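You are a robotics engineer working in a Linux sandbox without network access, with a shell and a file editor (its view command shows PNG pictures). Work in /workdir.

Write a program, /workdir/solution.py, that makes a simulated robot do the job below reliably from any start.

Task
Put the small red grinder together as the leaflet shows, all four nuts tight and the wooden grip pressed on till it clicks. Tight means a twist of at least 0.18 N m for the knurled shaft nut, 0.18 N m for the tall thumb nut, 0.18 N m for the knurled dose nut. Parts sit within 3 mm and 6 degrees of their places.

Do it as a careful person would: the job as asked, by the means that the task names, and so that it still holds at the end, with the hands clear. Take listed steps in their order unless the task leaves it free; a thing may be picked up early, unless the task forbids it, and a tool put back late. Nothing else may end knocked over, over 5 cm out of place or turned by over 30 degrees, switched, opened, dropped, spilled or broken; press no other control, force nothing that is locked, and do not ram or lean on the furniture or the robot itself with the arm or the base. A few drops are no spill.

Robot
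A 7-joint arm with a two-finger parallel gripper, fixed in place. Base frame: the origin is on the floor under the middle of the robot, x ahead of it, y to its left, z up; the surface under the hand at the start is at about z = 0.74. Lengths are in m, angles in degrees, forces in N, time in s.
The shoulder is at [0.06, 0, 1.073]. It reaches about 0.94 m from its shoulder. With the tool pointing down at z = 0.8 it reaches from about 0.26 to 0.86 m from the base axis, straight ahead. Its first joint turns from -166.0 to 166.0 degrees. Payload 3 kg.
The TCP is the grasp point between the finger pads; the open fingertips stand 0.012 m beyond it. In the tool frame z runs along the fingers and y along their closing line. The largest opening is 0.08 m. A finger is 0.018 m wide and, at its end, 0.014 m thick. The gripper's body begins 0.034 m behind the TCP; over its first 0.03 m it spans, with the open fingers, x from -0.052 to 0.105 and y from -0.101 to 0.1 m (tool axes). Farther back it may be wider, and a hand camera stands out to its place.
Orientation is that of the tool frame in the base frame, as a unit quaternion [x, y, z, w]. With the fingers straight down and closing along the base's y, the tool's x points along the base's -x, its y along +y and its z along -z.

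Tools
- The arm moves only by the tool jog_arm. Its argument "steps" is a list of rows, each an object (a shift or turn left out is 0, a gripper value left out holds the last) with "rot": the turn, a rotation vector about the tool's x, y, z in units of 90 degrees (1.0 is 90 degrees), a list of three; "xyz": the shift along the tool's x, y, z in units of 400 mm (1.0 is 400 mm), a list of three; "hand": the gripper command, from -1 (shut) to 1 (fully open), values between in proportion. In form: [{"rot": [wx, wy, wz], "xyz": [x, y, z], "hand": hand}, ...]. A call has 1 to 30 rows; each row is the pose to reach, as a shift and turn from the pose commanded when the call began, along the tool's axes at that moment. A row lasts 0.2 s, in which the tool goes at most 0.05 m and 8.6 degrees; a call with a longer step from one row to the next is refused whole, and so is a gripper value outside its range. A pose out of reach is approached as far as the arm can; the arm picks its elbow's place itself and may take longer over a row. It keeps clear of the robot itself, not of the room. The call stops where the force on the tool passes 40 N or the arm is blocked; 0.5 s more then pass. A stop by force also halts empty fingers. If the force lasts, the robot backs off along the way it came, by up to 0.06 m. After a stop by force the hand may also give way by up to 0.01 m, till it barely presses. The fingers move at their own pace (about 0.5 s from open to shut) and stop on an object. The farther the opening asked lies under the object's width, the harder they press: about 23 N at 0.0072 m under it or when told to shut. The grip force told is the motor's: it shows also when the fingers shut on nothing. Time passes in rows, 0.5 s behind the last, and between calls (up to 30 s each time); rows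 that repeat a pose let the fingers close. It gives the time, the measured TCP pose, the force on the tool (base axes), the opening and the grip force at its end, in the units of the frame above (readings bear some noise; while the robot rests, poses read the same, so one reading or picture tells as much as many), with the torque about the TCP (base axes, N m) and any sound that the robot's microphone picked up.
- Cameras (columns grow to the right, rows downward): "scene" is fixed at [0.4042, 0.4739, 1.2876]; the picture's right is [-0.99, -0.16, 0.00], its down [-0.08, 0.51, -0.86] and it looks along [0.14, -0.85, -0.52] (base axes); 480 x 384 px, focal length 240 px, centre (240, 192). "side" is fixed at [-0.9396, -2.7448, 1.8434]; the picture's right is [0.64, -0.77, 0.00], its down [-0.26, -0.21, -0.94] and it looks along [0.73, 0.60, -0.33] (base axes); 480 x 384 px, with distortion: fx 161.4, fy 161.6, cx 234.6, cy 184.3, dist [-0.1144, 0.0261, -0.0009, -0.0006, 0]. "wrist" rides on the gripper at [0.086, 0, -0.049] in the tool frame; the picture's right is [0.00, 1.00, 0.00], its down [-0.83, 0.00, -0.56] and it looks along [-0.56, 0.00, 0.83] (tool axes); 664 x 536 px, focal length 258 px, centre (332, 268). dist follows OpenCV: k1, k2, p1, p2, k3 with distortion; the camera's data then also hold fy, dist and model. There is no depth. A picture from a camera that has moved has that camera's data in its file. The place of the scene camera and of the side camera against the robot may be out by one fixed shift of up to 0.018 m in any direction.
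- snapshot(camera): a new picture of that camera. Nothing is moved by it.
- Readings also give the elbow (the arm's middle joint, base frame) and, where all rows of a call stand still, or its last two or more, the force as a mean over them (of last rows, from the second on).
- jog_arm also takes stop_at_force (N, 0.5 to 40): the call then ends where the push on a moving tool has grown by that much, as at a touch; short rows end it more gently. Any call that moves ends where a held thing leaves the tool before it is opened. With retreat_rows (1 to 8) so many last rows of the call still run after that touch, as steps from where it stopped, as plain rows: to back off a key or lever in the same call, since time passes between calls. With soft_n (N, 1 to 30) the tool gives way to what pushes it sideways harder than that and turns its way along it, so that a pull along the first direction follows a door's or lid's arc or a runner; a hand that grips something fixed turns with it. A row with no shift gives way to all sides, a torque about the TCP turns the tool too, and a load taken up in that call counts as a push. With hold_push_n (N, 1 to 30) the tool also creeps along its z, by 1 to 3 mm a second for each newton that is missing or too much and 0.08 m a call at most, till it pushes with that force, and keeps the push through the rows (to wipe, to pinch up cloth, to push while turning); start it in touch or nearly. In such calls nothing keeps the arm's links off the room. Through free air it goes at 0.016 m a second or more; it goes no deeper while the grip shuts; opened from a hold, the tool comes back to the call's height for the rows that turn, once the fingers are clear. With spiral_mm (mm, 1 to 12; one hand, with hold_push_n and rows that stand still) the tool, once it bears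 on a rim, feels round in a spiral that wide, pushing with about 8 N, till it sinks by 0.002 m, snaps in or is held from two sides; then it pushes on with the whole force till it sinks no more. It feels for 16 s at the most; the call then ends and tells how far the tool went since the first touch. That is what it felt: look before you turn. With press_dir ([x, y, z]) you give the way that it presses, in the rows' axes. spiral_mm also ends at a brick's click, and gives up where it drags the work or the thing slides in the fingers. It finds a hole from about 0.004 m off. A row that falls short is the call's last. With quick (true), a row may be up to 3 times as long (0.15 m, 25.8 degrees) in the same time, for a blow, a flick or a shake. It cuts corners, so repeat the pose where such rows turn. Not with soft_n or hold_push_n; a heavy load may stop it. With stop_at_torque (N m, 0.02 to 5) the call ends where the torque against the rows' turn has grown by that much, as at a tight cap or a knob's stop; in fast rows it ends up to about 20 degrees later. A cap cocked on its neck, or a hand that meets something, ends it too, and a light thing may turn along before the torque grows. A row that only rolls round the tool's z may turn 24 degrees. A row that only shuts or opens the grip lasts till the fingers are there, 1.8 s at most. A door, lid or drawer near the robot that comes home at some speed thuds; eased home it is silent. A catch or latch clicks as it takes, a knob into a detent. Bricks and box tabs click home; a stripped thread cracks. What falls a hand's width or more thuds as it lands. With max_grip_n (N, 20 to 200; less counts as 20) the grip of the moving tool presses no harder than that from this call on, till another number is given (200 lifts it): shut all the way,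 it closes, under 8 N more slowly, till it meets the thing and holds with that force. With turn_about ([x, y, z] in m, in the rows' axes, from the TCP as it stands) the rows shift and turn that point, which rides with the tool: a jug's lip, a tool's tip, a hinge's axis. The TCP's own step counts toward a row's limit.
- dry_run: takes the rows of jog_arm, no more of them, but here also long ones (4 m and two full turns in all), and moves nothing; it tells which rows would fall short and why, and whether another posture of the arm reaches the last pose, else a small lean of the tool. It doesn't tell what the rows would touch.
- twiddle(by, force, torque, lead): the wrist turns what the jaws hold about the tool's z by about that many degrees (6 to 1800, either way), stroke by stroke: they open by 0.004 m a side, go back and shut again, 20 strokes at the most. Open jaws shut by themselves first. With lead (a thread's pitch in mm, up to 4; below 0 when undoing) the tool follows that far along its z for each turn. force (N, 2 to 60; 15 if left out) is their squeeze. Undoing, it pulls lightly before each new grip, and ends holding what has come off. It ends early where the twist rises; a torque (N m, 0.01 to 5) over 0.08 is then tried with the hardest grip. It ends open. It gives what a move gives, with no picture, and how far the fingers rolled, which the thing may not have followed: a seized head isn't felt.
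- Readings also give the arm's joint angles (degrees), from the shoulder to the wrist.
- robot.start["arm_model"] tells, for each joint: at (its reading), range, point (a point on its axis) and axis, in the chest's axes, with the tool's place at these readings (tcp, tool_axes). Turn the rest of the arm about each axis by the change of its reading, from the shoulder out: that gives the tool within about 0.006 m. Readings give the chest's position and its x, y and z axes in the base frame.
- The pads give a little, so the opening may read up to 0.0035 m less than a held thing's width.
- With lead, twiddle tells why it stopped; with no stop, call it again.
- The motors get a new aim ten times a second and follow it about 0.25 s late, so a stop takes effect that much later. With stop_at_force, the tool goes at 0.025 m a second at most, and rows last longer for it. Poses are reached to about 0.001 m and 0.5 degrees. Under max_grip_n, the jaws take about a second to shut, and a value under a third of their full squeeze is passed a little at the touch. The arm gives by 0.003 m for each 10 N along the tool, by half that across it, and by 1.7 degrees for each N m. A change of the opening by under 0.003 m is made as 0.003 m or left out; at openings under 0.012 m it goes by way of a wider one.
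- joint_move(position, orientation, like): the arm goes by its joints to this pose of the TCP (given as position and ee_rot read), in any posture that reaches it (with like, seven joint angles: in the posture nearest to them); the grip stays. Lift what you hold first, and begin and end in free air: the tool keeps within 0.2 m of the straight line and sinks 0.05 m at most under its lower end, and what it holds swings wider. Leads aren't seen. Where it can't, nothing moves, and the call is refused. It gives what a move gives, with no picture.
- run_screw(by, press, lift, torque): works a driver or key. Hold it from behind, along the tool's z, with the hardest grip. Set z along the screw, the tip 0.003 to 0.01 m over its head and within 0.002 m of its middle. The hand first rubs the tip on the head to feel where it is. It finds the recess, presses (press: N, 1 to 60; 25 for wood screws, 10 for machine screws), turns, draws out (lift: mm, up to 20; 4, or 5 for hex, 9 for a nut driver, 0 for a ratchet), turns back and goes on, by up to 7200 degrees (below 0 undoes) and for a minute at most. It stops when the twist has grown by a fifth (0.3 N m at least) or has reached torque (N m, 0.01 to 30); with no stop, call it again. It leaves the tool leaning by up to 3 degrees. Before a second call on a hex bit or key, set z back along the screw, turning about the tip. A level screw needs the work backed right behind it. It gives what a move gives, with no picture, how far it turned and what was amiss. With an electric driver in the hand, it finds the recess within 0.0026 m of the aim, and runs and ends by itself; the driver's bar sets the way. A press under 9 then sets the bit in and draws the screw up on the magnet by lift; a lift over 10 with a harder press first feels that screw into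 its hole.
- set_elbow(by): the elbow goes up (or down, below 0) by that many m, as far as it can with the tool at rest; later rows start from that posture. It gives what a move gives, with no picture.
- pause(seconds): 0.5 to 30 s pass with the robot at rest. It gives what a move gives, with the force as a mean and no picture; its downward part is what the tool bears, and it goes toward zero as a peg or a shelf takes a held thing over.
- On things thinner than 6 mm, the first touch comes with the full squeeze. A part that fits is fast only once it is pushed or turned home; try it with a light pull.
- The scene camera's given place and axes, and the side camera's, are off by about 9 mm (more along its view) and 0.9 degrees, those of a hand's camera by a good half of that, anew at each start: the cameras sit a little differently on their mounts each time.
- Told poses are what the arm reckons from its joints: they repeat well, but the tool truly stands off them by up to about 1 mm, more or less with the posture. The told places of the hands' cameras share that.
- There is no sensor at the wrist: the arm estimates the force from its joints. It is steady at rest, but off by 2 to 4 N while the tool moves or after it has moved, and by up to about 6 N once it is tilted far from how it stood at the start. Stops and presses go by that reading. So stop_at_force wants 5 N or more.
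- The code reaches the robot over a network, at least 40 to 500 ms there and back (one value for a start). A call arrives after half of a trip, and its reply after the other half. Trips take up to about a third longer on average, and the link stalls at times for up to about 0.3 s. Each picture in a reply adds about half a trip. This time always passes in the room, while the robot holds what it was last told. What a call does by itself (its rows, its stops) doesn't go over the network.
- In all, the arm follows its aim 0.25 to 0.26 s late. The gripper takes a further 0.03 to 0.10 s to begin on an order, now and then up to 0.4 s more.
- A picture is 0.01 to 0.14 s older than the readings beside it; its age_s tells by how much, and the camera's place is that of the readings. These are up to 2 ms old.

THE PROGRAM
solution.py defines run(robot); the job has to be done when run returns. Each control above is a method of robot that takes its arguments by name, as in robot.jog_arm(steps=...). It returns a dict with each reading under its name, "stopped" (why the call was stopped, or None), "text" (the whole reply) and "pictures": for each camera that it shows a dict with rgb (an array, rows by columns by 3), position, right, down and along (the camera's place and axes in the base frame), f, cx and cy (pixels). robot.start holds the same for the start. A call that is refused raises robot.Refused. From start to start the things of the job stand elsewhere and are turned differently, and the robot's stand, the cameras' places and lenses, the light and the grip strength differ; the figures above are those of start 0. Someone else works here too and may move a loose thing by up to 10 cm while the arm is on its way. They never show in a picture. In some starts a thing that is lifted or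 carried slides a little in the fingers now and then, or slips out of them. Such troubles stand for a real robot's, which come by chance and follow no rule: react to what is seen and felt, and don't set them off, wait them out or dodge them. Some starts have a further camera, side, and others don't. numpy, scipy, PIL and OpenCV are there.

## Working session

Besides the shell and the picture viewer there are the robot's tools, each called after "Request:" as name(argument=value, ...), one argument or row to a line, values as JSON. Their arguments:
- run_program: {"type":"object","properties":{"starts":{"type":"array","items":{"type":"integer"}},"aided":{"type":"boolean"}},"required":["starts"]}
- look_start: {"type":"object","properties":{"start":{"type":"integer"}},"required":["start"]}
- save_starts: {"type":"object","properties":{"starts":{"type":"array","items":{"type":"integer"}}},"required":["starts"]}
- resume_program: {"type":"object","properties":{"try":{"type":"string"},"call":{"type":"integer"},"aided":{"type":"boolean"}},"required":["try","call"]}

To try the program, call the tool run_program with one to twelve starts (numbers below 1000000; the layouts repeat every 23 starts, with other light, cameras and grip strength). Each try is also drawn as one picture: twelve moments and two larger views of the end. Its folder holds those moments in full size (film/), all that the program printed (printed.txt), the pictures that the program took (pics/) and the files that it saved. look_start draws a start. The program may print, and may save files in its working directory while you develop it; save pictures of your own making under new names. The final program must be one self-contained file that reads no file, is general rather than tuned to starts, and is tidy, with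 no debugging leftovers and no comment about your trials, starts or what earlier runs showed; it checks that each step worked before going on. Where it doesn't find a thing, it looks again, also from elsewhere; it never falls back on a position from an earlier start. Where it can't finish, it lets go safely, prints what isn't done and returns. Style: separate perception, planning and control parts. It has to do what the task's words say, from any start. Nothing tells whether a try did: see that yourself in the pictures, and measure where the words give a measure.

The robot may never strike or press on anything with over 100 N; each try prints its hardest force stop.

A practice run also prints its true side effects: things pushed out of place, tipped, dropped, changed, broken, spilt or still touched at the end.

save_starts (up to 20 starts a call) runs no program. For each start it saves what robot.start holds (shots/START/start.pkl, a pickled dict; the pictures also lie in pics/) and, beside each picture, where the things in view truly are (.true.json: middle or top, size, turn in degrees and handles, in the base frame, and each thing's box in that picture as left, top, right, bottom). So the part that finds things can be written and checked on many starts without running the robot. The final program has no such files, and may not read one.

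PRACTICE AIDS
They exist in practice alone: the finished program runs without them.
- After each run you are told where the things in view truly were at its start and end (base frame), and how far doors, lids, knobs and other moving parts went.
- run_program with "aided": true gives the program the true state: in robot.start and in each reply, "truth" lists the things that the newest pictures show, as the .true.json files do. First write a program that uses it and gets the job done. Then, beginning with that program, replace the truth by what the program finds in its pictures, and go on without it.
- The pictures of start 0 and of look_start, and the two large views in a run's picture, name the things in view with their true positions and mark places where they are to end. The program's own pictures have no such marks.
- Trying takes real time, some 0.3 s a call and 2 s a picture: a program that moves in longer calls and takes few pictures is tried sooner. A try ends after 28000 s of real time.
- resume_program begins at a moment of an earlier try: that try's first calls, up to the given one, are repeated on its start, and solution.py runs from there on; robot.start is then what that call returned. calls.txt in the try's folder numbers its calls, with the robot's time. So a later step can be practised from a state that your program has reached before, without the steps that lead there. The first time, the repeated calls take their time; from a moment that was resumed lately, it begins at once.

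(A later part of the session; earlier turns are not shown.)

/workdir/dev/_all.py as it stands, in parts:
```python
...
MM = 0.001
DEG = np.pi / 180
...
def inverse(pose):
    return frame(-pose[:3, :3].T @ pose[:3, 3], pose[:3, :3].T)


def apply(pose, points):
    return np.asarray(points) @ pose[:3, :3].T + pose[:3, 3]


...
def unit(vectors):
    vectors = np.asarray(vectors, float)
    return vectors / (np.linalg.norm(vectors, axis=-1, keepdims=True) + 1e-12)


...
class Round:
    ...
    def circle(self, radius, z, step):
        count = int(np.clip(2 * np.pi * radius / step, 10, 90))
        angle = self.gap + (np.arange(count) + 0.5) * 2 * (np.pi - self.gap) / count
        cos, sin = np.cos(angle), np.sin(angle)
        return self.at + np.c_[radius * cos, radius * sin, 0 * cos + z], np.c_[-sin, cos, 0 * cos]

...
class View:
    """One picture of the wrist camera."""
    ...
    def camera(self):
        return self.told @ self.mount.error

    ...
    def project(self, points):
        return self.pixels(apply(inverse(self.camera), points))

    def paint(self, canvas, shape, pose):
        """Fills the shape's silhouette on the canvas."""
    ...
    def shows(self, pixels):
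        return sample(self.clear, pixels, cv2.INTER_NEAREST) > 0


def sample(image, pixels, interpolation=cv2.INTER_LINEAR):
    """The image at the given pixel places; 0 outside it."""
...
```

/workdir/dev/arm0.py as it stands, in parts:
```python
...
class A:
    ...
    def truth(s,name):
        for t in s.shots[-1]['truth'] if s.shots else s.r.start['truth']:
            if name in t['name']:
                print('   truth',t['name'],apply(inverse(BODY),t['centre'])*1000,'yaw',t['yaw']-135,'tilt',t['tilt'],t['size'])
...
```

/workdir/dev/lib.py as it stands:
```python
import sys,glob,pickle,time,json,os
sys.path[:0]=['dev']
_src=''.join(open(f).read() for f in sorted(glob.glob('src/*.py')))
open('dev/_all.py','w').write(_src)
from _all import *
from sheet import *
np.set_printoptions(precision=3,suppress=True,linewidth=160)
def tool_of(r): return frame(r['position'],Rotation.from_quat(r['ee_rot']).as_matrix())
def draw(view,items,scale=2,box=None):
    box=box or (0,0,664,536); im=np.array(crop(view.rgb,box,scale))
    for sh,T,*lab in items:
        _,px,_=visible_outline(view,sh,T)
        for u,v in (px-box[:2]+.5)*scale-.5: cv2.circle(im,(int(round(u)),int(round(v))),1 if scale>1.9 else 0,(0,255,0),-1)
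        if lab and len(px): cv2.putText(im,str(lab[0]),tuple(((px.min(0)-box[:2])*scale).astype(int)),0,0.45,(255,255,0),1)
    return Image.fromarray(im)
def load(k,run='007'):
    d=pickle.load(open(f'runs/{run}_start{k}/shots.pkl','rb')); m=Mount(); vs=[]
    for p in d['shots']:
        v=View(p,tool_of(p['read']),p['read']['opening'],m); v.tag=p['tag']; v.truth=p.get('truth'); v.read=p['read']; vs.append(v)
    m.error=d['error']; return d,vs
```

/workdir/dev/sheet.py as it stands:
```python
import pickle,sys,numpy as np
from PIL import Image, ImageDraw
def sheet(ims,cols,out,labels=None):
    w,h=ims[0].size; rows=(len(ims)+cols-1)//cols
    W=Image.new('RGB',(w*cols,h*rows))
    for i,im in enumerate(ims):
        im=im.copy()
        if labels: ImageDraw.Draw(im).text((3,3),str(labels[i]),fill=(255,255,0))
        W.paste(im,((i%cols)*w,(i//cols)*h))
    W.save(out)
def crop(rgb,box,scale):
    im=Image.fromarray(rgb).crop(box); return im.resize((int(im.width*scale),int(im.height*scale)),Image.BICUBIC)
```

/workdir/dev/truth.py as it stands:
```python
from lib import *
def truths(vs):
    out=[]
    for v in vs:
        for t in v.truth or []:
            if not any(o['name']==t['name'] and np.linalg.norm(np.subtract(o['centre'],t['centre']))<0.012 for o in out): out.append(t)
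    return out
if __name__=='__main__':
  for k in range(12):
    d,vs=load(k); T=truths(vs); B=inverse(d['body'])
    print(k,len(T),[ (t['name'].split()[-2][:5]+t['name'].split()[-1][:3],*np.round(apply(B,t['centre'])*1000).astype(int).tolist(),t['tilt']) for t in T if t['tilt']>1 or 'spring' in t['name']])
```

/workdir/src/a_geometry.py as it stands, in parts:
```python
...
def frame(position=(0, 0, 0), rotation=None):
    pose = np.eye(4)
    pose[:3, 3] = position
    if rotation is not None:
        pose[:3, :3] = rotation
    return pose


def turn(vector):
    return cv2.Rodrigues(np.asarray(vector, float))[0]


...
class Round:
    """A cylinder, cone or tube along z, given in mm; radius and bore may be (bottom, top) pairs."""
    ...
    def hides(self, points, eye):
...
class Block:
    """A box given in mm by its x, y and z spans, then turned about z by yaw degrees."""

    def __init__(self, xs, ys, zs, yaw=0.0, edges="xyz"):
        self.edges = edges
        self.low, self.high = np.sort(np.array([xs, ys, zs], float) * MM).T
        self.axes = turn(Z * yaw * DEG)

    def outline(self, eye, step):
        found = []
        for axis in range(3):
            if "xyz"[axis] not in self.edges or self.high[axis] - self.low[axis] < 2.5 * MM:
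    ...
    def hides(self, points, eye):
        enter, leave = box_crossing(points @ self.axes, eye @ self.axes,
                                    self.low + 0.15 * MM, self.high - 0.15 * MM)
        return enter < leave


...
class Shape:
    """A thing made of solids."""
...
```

View /workdir/v/a.png

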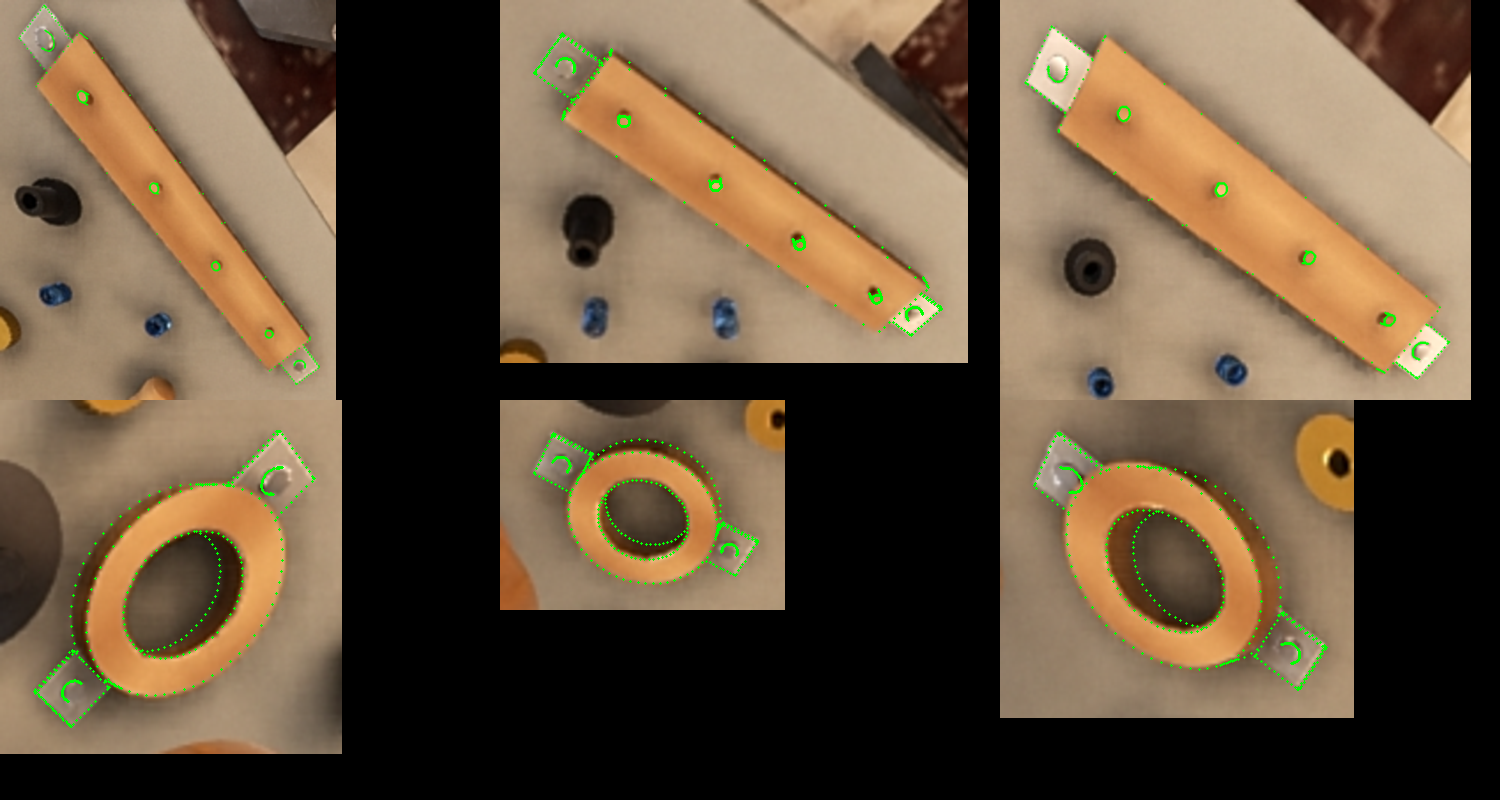

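View /workdir/v/b.png

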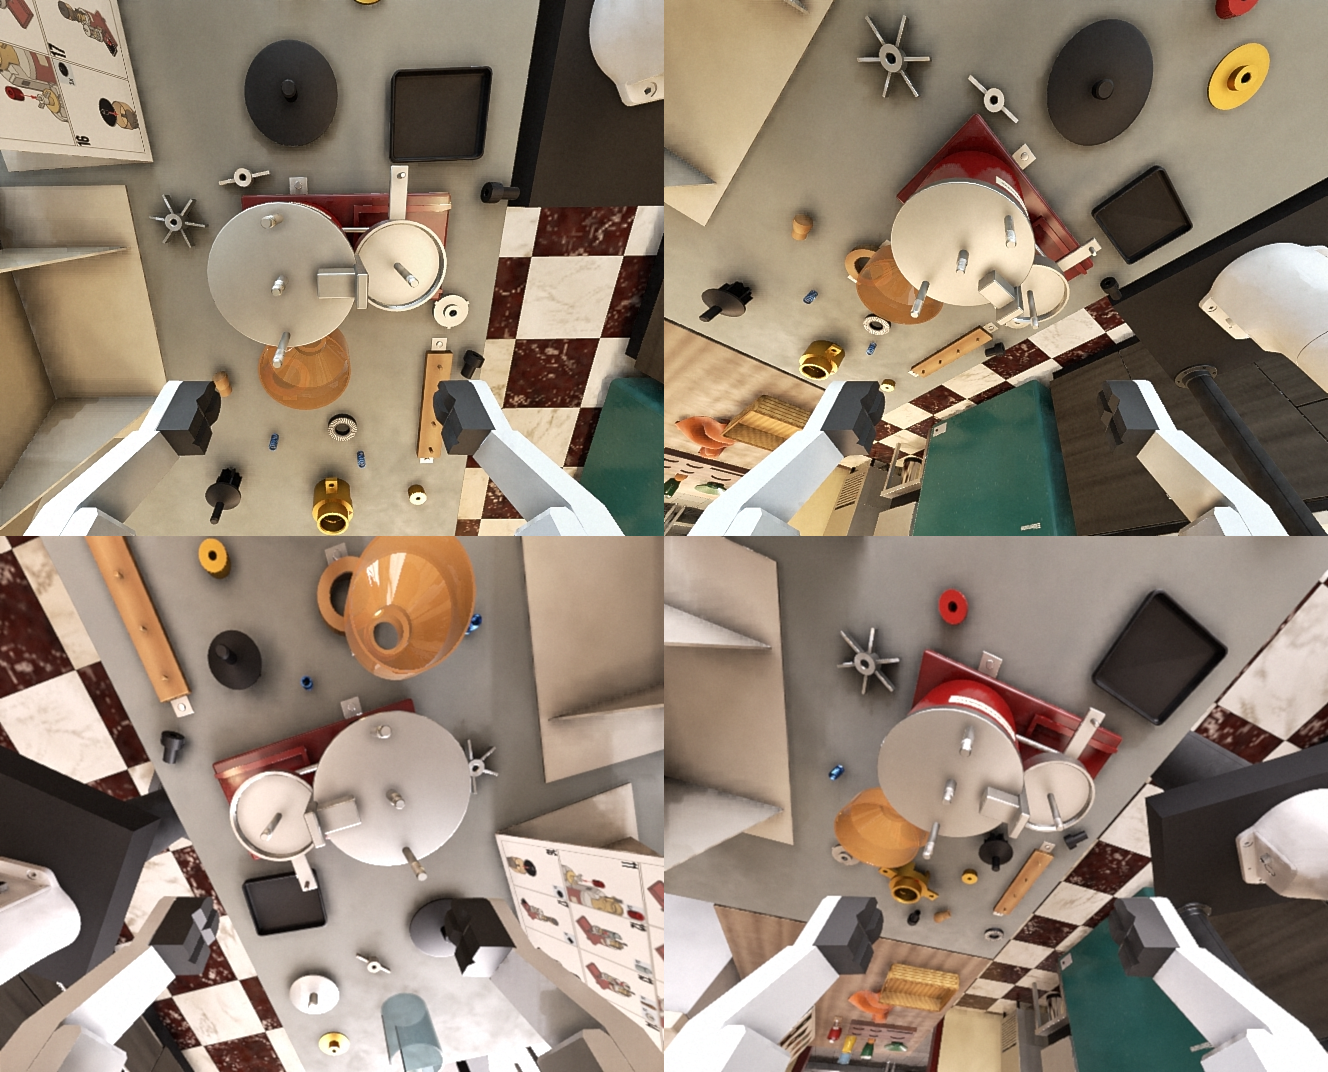

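```bash
cd /workdir && cat > dev/t.py <<'EOF'
from lib import *
d,vs=load(3); s=pickle.load(open('shots/3/start.pkl','rb')); v0=View(s['pictures']['wrist'],tool_of(s),.08,vs[0].mount)
def ray(v,u,w):
    C=inverse(d['body'])@v.camera; return C[:3,3],unit(C[:3,:3]@np.r_[(np.array([u,w])-v.centre)/v.focal,1])
ims=[]
for v in (v0,vs[1]):
    im=v.rgb.copy()
    for lean,col in((15,(0,255,0)),(20,(255,0,255)),(25,(0,255,255))):
        for y in (132,552):
            for L in range(0,320,20):
                p=np.array([-228+(y-132)*0.085-L*np.sin(lean*DEG),y,L*np.cos(lean*DEG)])*MM
                cv2.circle(im,tuple(np.round(v.project(apply(d['body'],p))).astype(int)),2 if L%100==0 else 1,col,-1)
    for y in(-245,5):
        for L in range(0,320,20):
            p=np.array([-240-L*np.sin(25*DEG),y,L*np.cos(25*DEG)])*MM
            cv2.circle(im,tuple(np.round(v.project(apply(d['body'],p))).astype(int)),2 if L%100==0 else 1,(0,255,0),-1)
    ims.append(crop(im,(100,220,664,500),2.5))
sheet(ims,1,'v/b.png')
EOF
python3 dev/t.py
```

```text
(no output)
```

View /workdir/v/b.png

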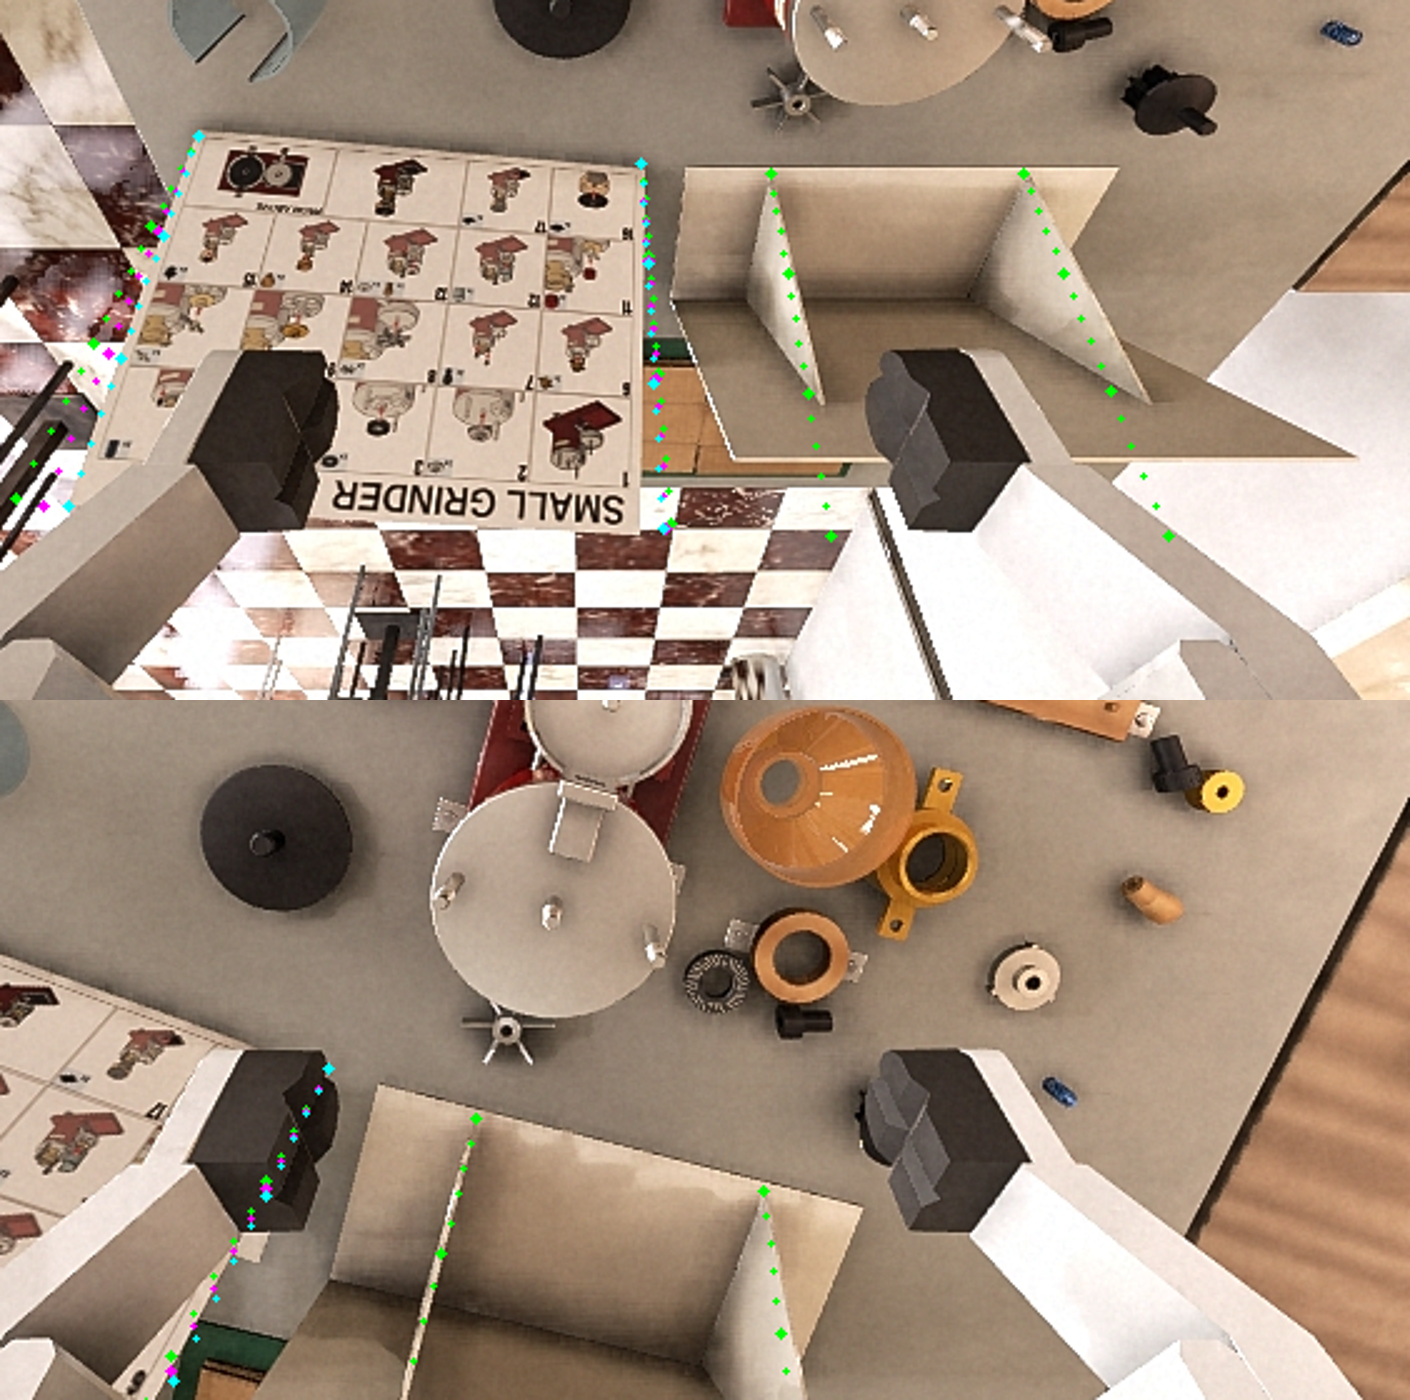

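```bash
cd /workdir && cat > dev/t.py <<'EOF'
from lib import *
d,vs=load(3); s=pickle.load(open('shots/3/start.pkl','rb')); v0=View(s['pictures']['wrist'],tool_of(s),.08,vs[0].mount)
def ray(v,u,w):
    u,w=(u+.5)/2.5+99.5,(w+.5)/2.5+219.5
    C=inverse(d['body'])@v.camera; return C[:3,3]*1000,unit(C[:3,:3]@np.r_[(np.array([u,w])-v.centre)/v.focal,1])
def at(u,w,ax,val):
    o,r=ray(v0,u,w); return o+r*(val-o[ax])/r[ax]
for n,p in dict(plateL=(686,167),plateR=(1119,167),rearfoot=(672,300),leafL=(200,133),leafR=(640,163),gussL=(771,174),gussR=(1024,174)).items(): print(n,at(*p,2,2))
print('rear top',at(735,459,1,90),at(1358,457,1,-329),'guss top',at(823,405,1,5),at(1150,404,1,-245))
a,b=at(200,133,2,2),at(640,163,2,2); o,r=ray(v0,640,533); e=unit(a-b); t=((b-o)@e)/(r@e); p=o+t*r; print(np.linalg.norm(a-b),p,p-b,np.linalg.norm(p-b),np.degrees(np.arctan2(np.hypot(*(p-b)[:2]),(p-b)[2])))
EOF
python3 dev/t.py
```

```text
plateL [-229.872   89.054    2.   ]
plateR [-230.587 -332.478    2.   ]
rearfoot [-422.989   87.246    2.   ]
leafL [-188.589  547.831    2.   ]
leafR [-224.868  134.047    2.   ]
gussL [-238.747    4.914    2.   ]
gussR [-239.173 -243.312    2.   ]
rear top [-265.202   90.     267.719] [-269.915 -329.     264.504] guss top [-301.322    5.     206.877] [-298.458 -245.     208.232]
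415.37175762734 [-373.877  147.111  266.077] [-149.009   13.065  264.077] 303.49792023358856 29.528507236976157
```

```bash
cd /workdir && python3 - <<'EOF'
s=open('src/a_geometry.py').read()
s=s.replace('''    """A box given in mm by its x, y and z spans, then turned about z by yaw degrees."""

    def __init__(self, xs, ys, zs, yaw=0.0, edges="xyz"):''','''    """A box given in mm by its x, y and z spans, then turned by pitch degrees about y and yaw about z."""

    def __init__(self, xs, ys, zs, yaw=0.0, pitch=0.0, edges="xyz"):''')
s=s.replace("self.axes = turn(Z * yaw * DEG)","self.axes = turn(Z * yaw * DEG) @ turn(Y * pitch * DEG)")
open('src/a_geometry.py','w').write(s)
EOF
cat > src/b_kit.py <<'EOF'


# The grinder's frame has its origin on the table under the burr shaft, x toward the doser and y
# toward the lever. A part's frame has its origin in the middle of its foot, z up as it is fitted.

TABLE = 0.74
DOSER = np.array([112, 0, 0]) * MM
PAD_MIDDLE = 3.4 * MM


def lugs(inner, outer):
    """The two brackets by which a fixture is screwed to the table."""
    return [solid for side in (1, -1) for solid in (
        Block((-11.5, 11.5), (side * inner, side * outer), (0, 2.6)),
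        Round(2.6, 6, 4, at=(0, side * (outer - 10)), rims="b"))]


def knob(foot, top, radius):
    return Round(foot, top - 3, radius, rims="b"), Round(top - 3, top, (radius, radius - 1.5), rims="t")


BODY = Shape(
    Block((-73, 198), (-73.7, 73.7), (0, 16)),
    Round(16, 133, 66, rims="b"), Round(133, 145, 66.8),
    Round(145, 160, 4.7, rims="b"), Round(160, 174, 3.9, rims="t"),
    *(Round(145, 189, 3.8, at=(0, side * 54)) for side in (1, -1)),
    Block((62.2, 70.2), (-14.3, 14.3), (100, 176.4)), Block((31.5, 62.2), (-10.7, 10.7), (145, 162.5)),
    Round(86, 100, 48, at=(112, 0), rims="b"), Round(100, 108, 48, bore=45.3, at=(112, 0), rims="t"),
    Round(100, 157, 4, at=(112, 0)),
    Block((103.4, 120.6), (40, 100), (85, 90)), Round(90, 102, 2.8, at=(112, 90)),
    *(Block((72, 180), (side * 51.2, side * 60.2), (16, 24), edges="x") for side in (1, -1)),
    *(Block((180, 198), (side * 52, side * 66), (16, 24), edges="") for side in (1, -1)),
    *lugs(74, 97))

EASEL = Shape(Block((-190, 0), (-209, 209), (0, 3)), Block((-3, 0), (-209, 209), (0, 305), pitch=-30),
              *(Block((-174, -171), (side * 122, side * 127), (-55, 163), pitch=17, edges="") for side in (1, -1)))


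def hand_shape(opening):
    """The fingers and the edge of the hand, as far as the wrist camera can see them."""
    half = opening / 2 / MM
    return Shape(*(Block((-width, width), (side * (half + inner), side * (half + outer)), span)
                   for side in (1, -1)
                   for width, inner, outer, span in ((9, 0, 14, (-6, 12)), (10.5, 7, 21, (-19, -4)),
                                                     (11, 13, 27, (-34, -16)))),
                 Block((-22, 22), (-102, 102), (-34, -60)))


class Kind:
    """A kind of thing on the table: its drawing, its colour and how often it repeats in a turn (0: round)."""

    def __init__(self, name, tint, folds, *solids, rolls=False):
        self.name = name
        self.tint = tint
        self.folds = folds
        self.shape = Shape(*solids)
        self.rolls = rolls


RACK = Kind("rack", "wood", 2, Block((-19.5, 19.5), (-105, 105), (0, 10.3)), *lugs(105, 127),
            *(Round(10.3, 20, 3, at=(0, 55 * place), rims="") for place in (-1.5, -0.5, 0.5, 1.5)))
STAND = Kind("ring stand", "wood", 2, Round(0, 16, 36, bore=22), *lugs(35, 56))
CARRIER = Kind("burr carrier", "steel", 3, Round(0, 8, 25.5), Round(8, 15, 12, bore=4.8),
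               *(Block((25, 28.5), (-2, 2), (0, 8), yaw=30 + 120 * lug) for lug in range(3)))
RING = Kind("burr ring", "steel", 0, Round(0, 9, 25, bore=12.8))
SHAFT_NUT = Kind("shaft nut", "brass", 0, Round(0, 14, 15, bore=4.1))
SPRING = Kind("spring", "blue", 0, Round(0, 22, 7, bore=5), rolls=True)
HOUSING = Kind("burr housing", "brass", 1, Round(0, 34, 36), Round(34, 50, 27, bore=23),
               *(Block((-9, 9), (side * 34, side * 64), (17, 22)) for side in (1, -1)),
               *(Round(22, 22.05, 4.3, at=(0, side * 54), rims="t") for side in (1, -1)))
THUMB_NUT = Kind("thumb nut", "black", 0, Round(0, 24, 9), Round(24, 38, 13), rolls=True)
STAR = Kind("doser star", "steel", 6, Round(0, 20, 11, bore=4.4),
            *(Block((10, 37), (-1.5, 1.5), (0, 12), yaw=30 + 60 * vane) for vane in range(6)))
PLATE = Kind("dose plate", "brass", 0, Round(0, 3, 29), Round(3, 14, 11, bore=4.4))
SWEEPER = Kind("sweeper", "steel", 2, Round(0, 12, 11, bore=4.4),
               *(Block((-2, 2), (side * 10, side * 34), (0, 7)) for side in (1, -1)))
DOSE_NUT = Kind("dose nut", "red", 0, Round(0, 18, 14, bore=4.1))
GLASS = Kind("doser glass", "pale blue", 1, Round(0, 78, 43, bore=40, gap=28),
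             *(Block((40, 43), (-1, 1), (0, 78), yaw=side * 28) for side in (1, -1)))
GRIP = Kind("wooden grip", "wood", 0, Round(0, 14, 9, rims="b"), Round(14, 27, (9, 12), rims=""),
            Round(27, 32, (12, 11), rims=""), Round(32, 36, (11, 8), rims="t"), rolls=True)
SMALL_LID = Kind("small lid", "steel", 0, Round(0, 6, 39, rims=""), Round(6, 9, 44), *knob(9, 30, 8))
HOPPER = Kind("hopper", "amber", 0, Round(0, 10, 19, bore=14, rims=""), Round(10, 20, 22, bore=14, rims=""),
              Round(20, 61, (22, 55), bore=(18, 52.5), rims=""), Round(61, 98, 55, bore=52.5, rims="t"))
GUARD = Kind("finger guard", "black", 0, Round(0, 37, 20, rims=""), Round(37, 40, 30), *knob(40, 75, 7))
LARGE_LID = Kind("large lid", "black", 0, Round(0, 6, 52, rims=""), Round(6, 9, 56), *knob(9, 30, 8))
TRAY = Kind("grounds tray", "black", 2, Block((-56, 56), (-48, 48), (0, 2), edges=""),
            *(Block((-55, 55), (side * 47.5, side * 50), (0, 16), edges="x") for side in (1, -1)),
            *(Block((side * 55.5, side * 58), (-47, 47), (0, 16), edges="y") for side in (1, -1)))
EOF
cat >> dev/truth.py <<'EOF'
KN={'burr carrier':CARRIER,'burr ring':RING,'coil spring':SPRING,'burr housing':HOUSING,'amber hopper':HOPPER,'finger guard':GUARD,'large hopper lid':LARGE_LID,'doser star':STAR,'dose plate':PLATE,'doser sweeper':SWEEPER,'doser glass':GLASS,'small doser lid':SMALL_LID,'grounds tray':TRAY,'knurled shaft nut':SHAFT_NUT,'tall thumb nut':THUMB_NUT,'knurled dose nut':DOSE_NUT,'wooden lever grip':GRIP}
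def tpose(t):
    K=KN[t['name']]; R=turn(Z*(t['yaw']+(90 if K is GLASS else -90))*DEG)
    return K,frame(np.array(t['centre'])-R@K.shape.middle,R)
EOF
cat > dev/t.py <<'EOF'
from truth import *
from collections import defaultdict
S=defaultdict(list)
for k in range(12):
    d,vs=load(k); T=[tpose(t)+(t['tilt'],) for t in truths(vs)]
    T+=[(RACK,d['body']@frame((.211,-.27,0)),0),(STAND,d['body']@frame((-.03,-.2,0)),0)]
    for v in vs:
        g=np.mgrid[-200:280:8,-600:600:8].reshape(2,-1).T*MM; px=v.project(apply(d['body'],np.c_[g,0*g[:,0]])); px=px[v.shows(px)]
        lg=np.log(v.rgb.astype(np.float32)+8); f=np.dstack([lg[...,1],lg[...,0]-lg[...,1],lg[...,2]-lg[...,1]])
        tb=np.median(sample(f,px),0); f=f-tb; S['table'].append(np.r_[np.percentile(sample(f,px),[30,50,70],axis=0).T.ravel()])
        for K,P,tilt in T:
            c=apply(P,K.shape.middle); Bi=inverse(d['body'])
            if np.linalg.norm(c-v.camera[:3,3])>.5 or BODY.hides(apply(Bi,c)[None],apply(Bi,v.camera[:3,3]))[0]: continue
            sh=K.shape if tilt<10 else Shape(Round(K.shape.middle[2]*1000-4,K.shape.middle[2]*1000+4,5))
            m=v.paint(np.zeros((536,664),np.uint8),sh,P)&v.clear
            if m.sum()>30: S[K.name].append(np.percentile(f[m>0],[25,50,75],axis=0).T.ravel())
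np.set_printoptions(precision=2)
for n,a in S.items():
    a=np.array(a); print(f'{n:14s}',len(a),'L',np.percentile(a[:,1],[3,50,97]),'a',np.percentile(a[:,4],[3,50,97]),'b',np.percentile(a[:,7],[3,50,97]),'iqr',np.median(a[:,2::3]-a[:,0::3],0))
EOF
python3 dev/t.py
```

```text
Traceback (most recent call last):
  File "/workdir/dev/t.py", line 5, in <module>
    d,vs=load(k); T=[tpose(t)+(t['tilt'],) for t in truths(vs)]
                     ~~~~~^^^
  File "/workdir/dev/truth.py", line 14, in tpose
    K=KN[t['name']]; R=turn(Z*(t['yaw']+(90 if K is GLASS else -90))*DEG)
      ~~^^^^^^^^^^^
KeyError: 'leaflet'
```

```bash
cd /workdir && sed -i "s/            if not any(o\['name'\]/            if t['name'] in KN and not any(o['name']/" dev/truth.py && python3 - <<'EOF'
s=open('/workdir/dev/truth.py').read()
a=s.index("if __name__"); b=s.index("KN={")
open('/workdir/dev/truth.py','w').write(s[:a]+s[b:])
EOF
python3 dev/t.py; python3 - <<'EOF'
import pickle,glob
seen={}
for f in sorted(glob.glob('/workdir/runs/007_start*/shots.pkl')):
    for s in pickle.load(open(f,'rb'))['shots']:
        for t in s['truth']:
            seen.setdefault(t['name'],t)
print([v for k,v in seen.items() if not any(w in k for w in ('burr','nut','dose','spring','hopper','guard','tray'))])
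EOF
```

```text
table          191 L [-0.  0.  0.] a [-0.  0.  0.] b [-0.  0.  0.] iqr [0.25 0.04 0.04]
burr carrier   66 L [-0.29  0.09  0.47] a [-0.05  0.    0.05] b [-0.07  0.01  0.08] iqr [0.2  0.02 0.03]
spring         143 L [-1.01 -0.61 -0.32] a [-0.42 -0.26 -0.11] b [0.18 0.35 0.45] iqr [0.67 0.34 0.3 ]
hopper         96 L [-0.42 -0.28 -0.04] a [0.26 0.34 0.39] b [-0.5  -0.46 -0.39] iqr [0.2  0.09 0.15]
finger guard   57 L [-1.35 -1.25 -1.03] a [0.02 0.05 0.09] b [-0.04  0.    0.04] iqr [0.42 0.07 0.08]
doser star     98 L [-0.64 -0.21  0.29] a [-0.05 -0.01  0.04] b [-0.04  0.02  0.07] iqr [0.94 0.06 0.08]
dose plate     83 L [-0.53 -0.01  0.38] a [0.05 0.2  0.33] b [-0.92 -0.74 -0.54] iqr [0.18 0.06 0.15]
grounds tray   134 L [-1.4  -1.04 -0.77] a [-0.02  0.04  0.12] b [-0.06  0.03  0.1 ] iqr [0.29 0.06 0.06]
shaft nut      62 L [-0.56 -0.09  0.39] a [0.13 0.25 0.31] b [-0.88 -0.76 -0.6 ] iqr [0.58 0.06 0.29]
thumb nut      163 L [-1.79 -1.29 -0.84] a [-0.01  0.05  0.11] b [-0.06  0.02  0.1 ] iqr [0.3  0.06 0.06]
rack           103 L [-0.1  -0.01  0.4 ] a [-0.01  0.22  0.26] b [-0.34 -0.3   0.03] iqr [0.18 0.07 0.05]
ring stand     93 L [-0.45 -0.26  0.04] a [0.07 0.25 0.34] b [-0.46 -0.32 -0.08] iqr [0.69 0.21 0.27]
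large lid      71 L [-1.46 -1.24 -0.71] a [-0.04  0.03  0.08] b [-0.02  0.03  0.11] iqr [0.22 0.05 0.05]
sweeper        72 L [-0.02  0.28  0.54] a [-0.06 -0.02  0.01] b [-0.01  0.03  0.08] iqr [0.7  0.06 0.07]
burr ring      61 L [-0.99 -0.54 -0.1 ] a [-0.01  0.04  0.11] b [-0.14 -0.02  0.06] iqr [0.67 0.06 0.09]
burr housing   45 L [-0.68 -0.53 -0.23] a [0.23 0.27 0.32] b [-0.87 -0.78 -0.54] iqr [0.66 0.15 0.44]
small lid      51 L [0.05 0.4  0.59] a [-0.09 -0.04  0.03] b [-0.01  0.06  0.11] iqr [0.2  0.04 0.04]
doser glass    42 L [-0.19 -0.09  0.  ] a [-0.15 -0.12 -0.07] b [0.03 0.06 0.09] iqr [0.14 0.05 0.03]
dose nut       71 L [-1.42 -0.85 -0.56] a [0.72 1.04 1.31] b [-0.09 -0.04  0.05] iqr [0.38 0.28 0.06]
wooden grip    11 L [-0.16 -0.05  0.04] a [0.2  0.24 0.3 ] b [-0.43 -0.34 -0.31] iqr [0.26 0.06 0.04]
[{'name': 'leaflet', 'centre': [0.999, -0.334, 0.873], 'size': [0.42, 0.193, 0.265], 'yaw': -95.0, 'tilt': 0, 'foot_top_z': [0.74, 1.005]}, {'name': 'wooden lever grip', 'centre': [0.629, 0.411, 0.751], 'size': [0.024, 0.024, 0.038], 'yaw': -153.0, 'tilt': 82, 'foot_top_z': [0.733, 0.769]}]
```

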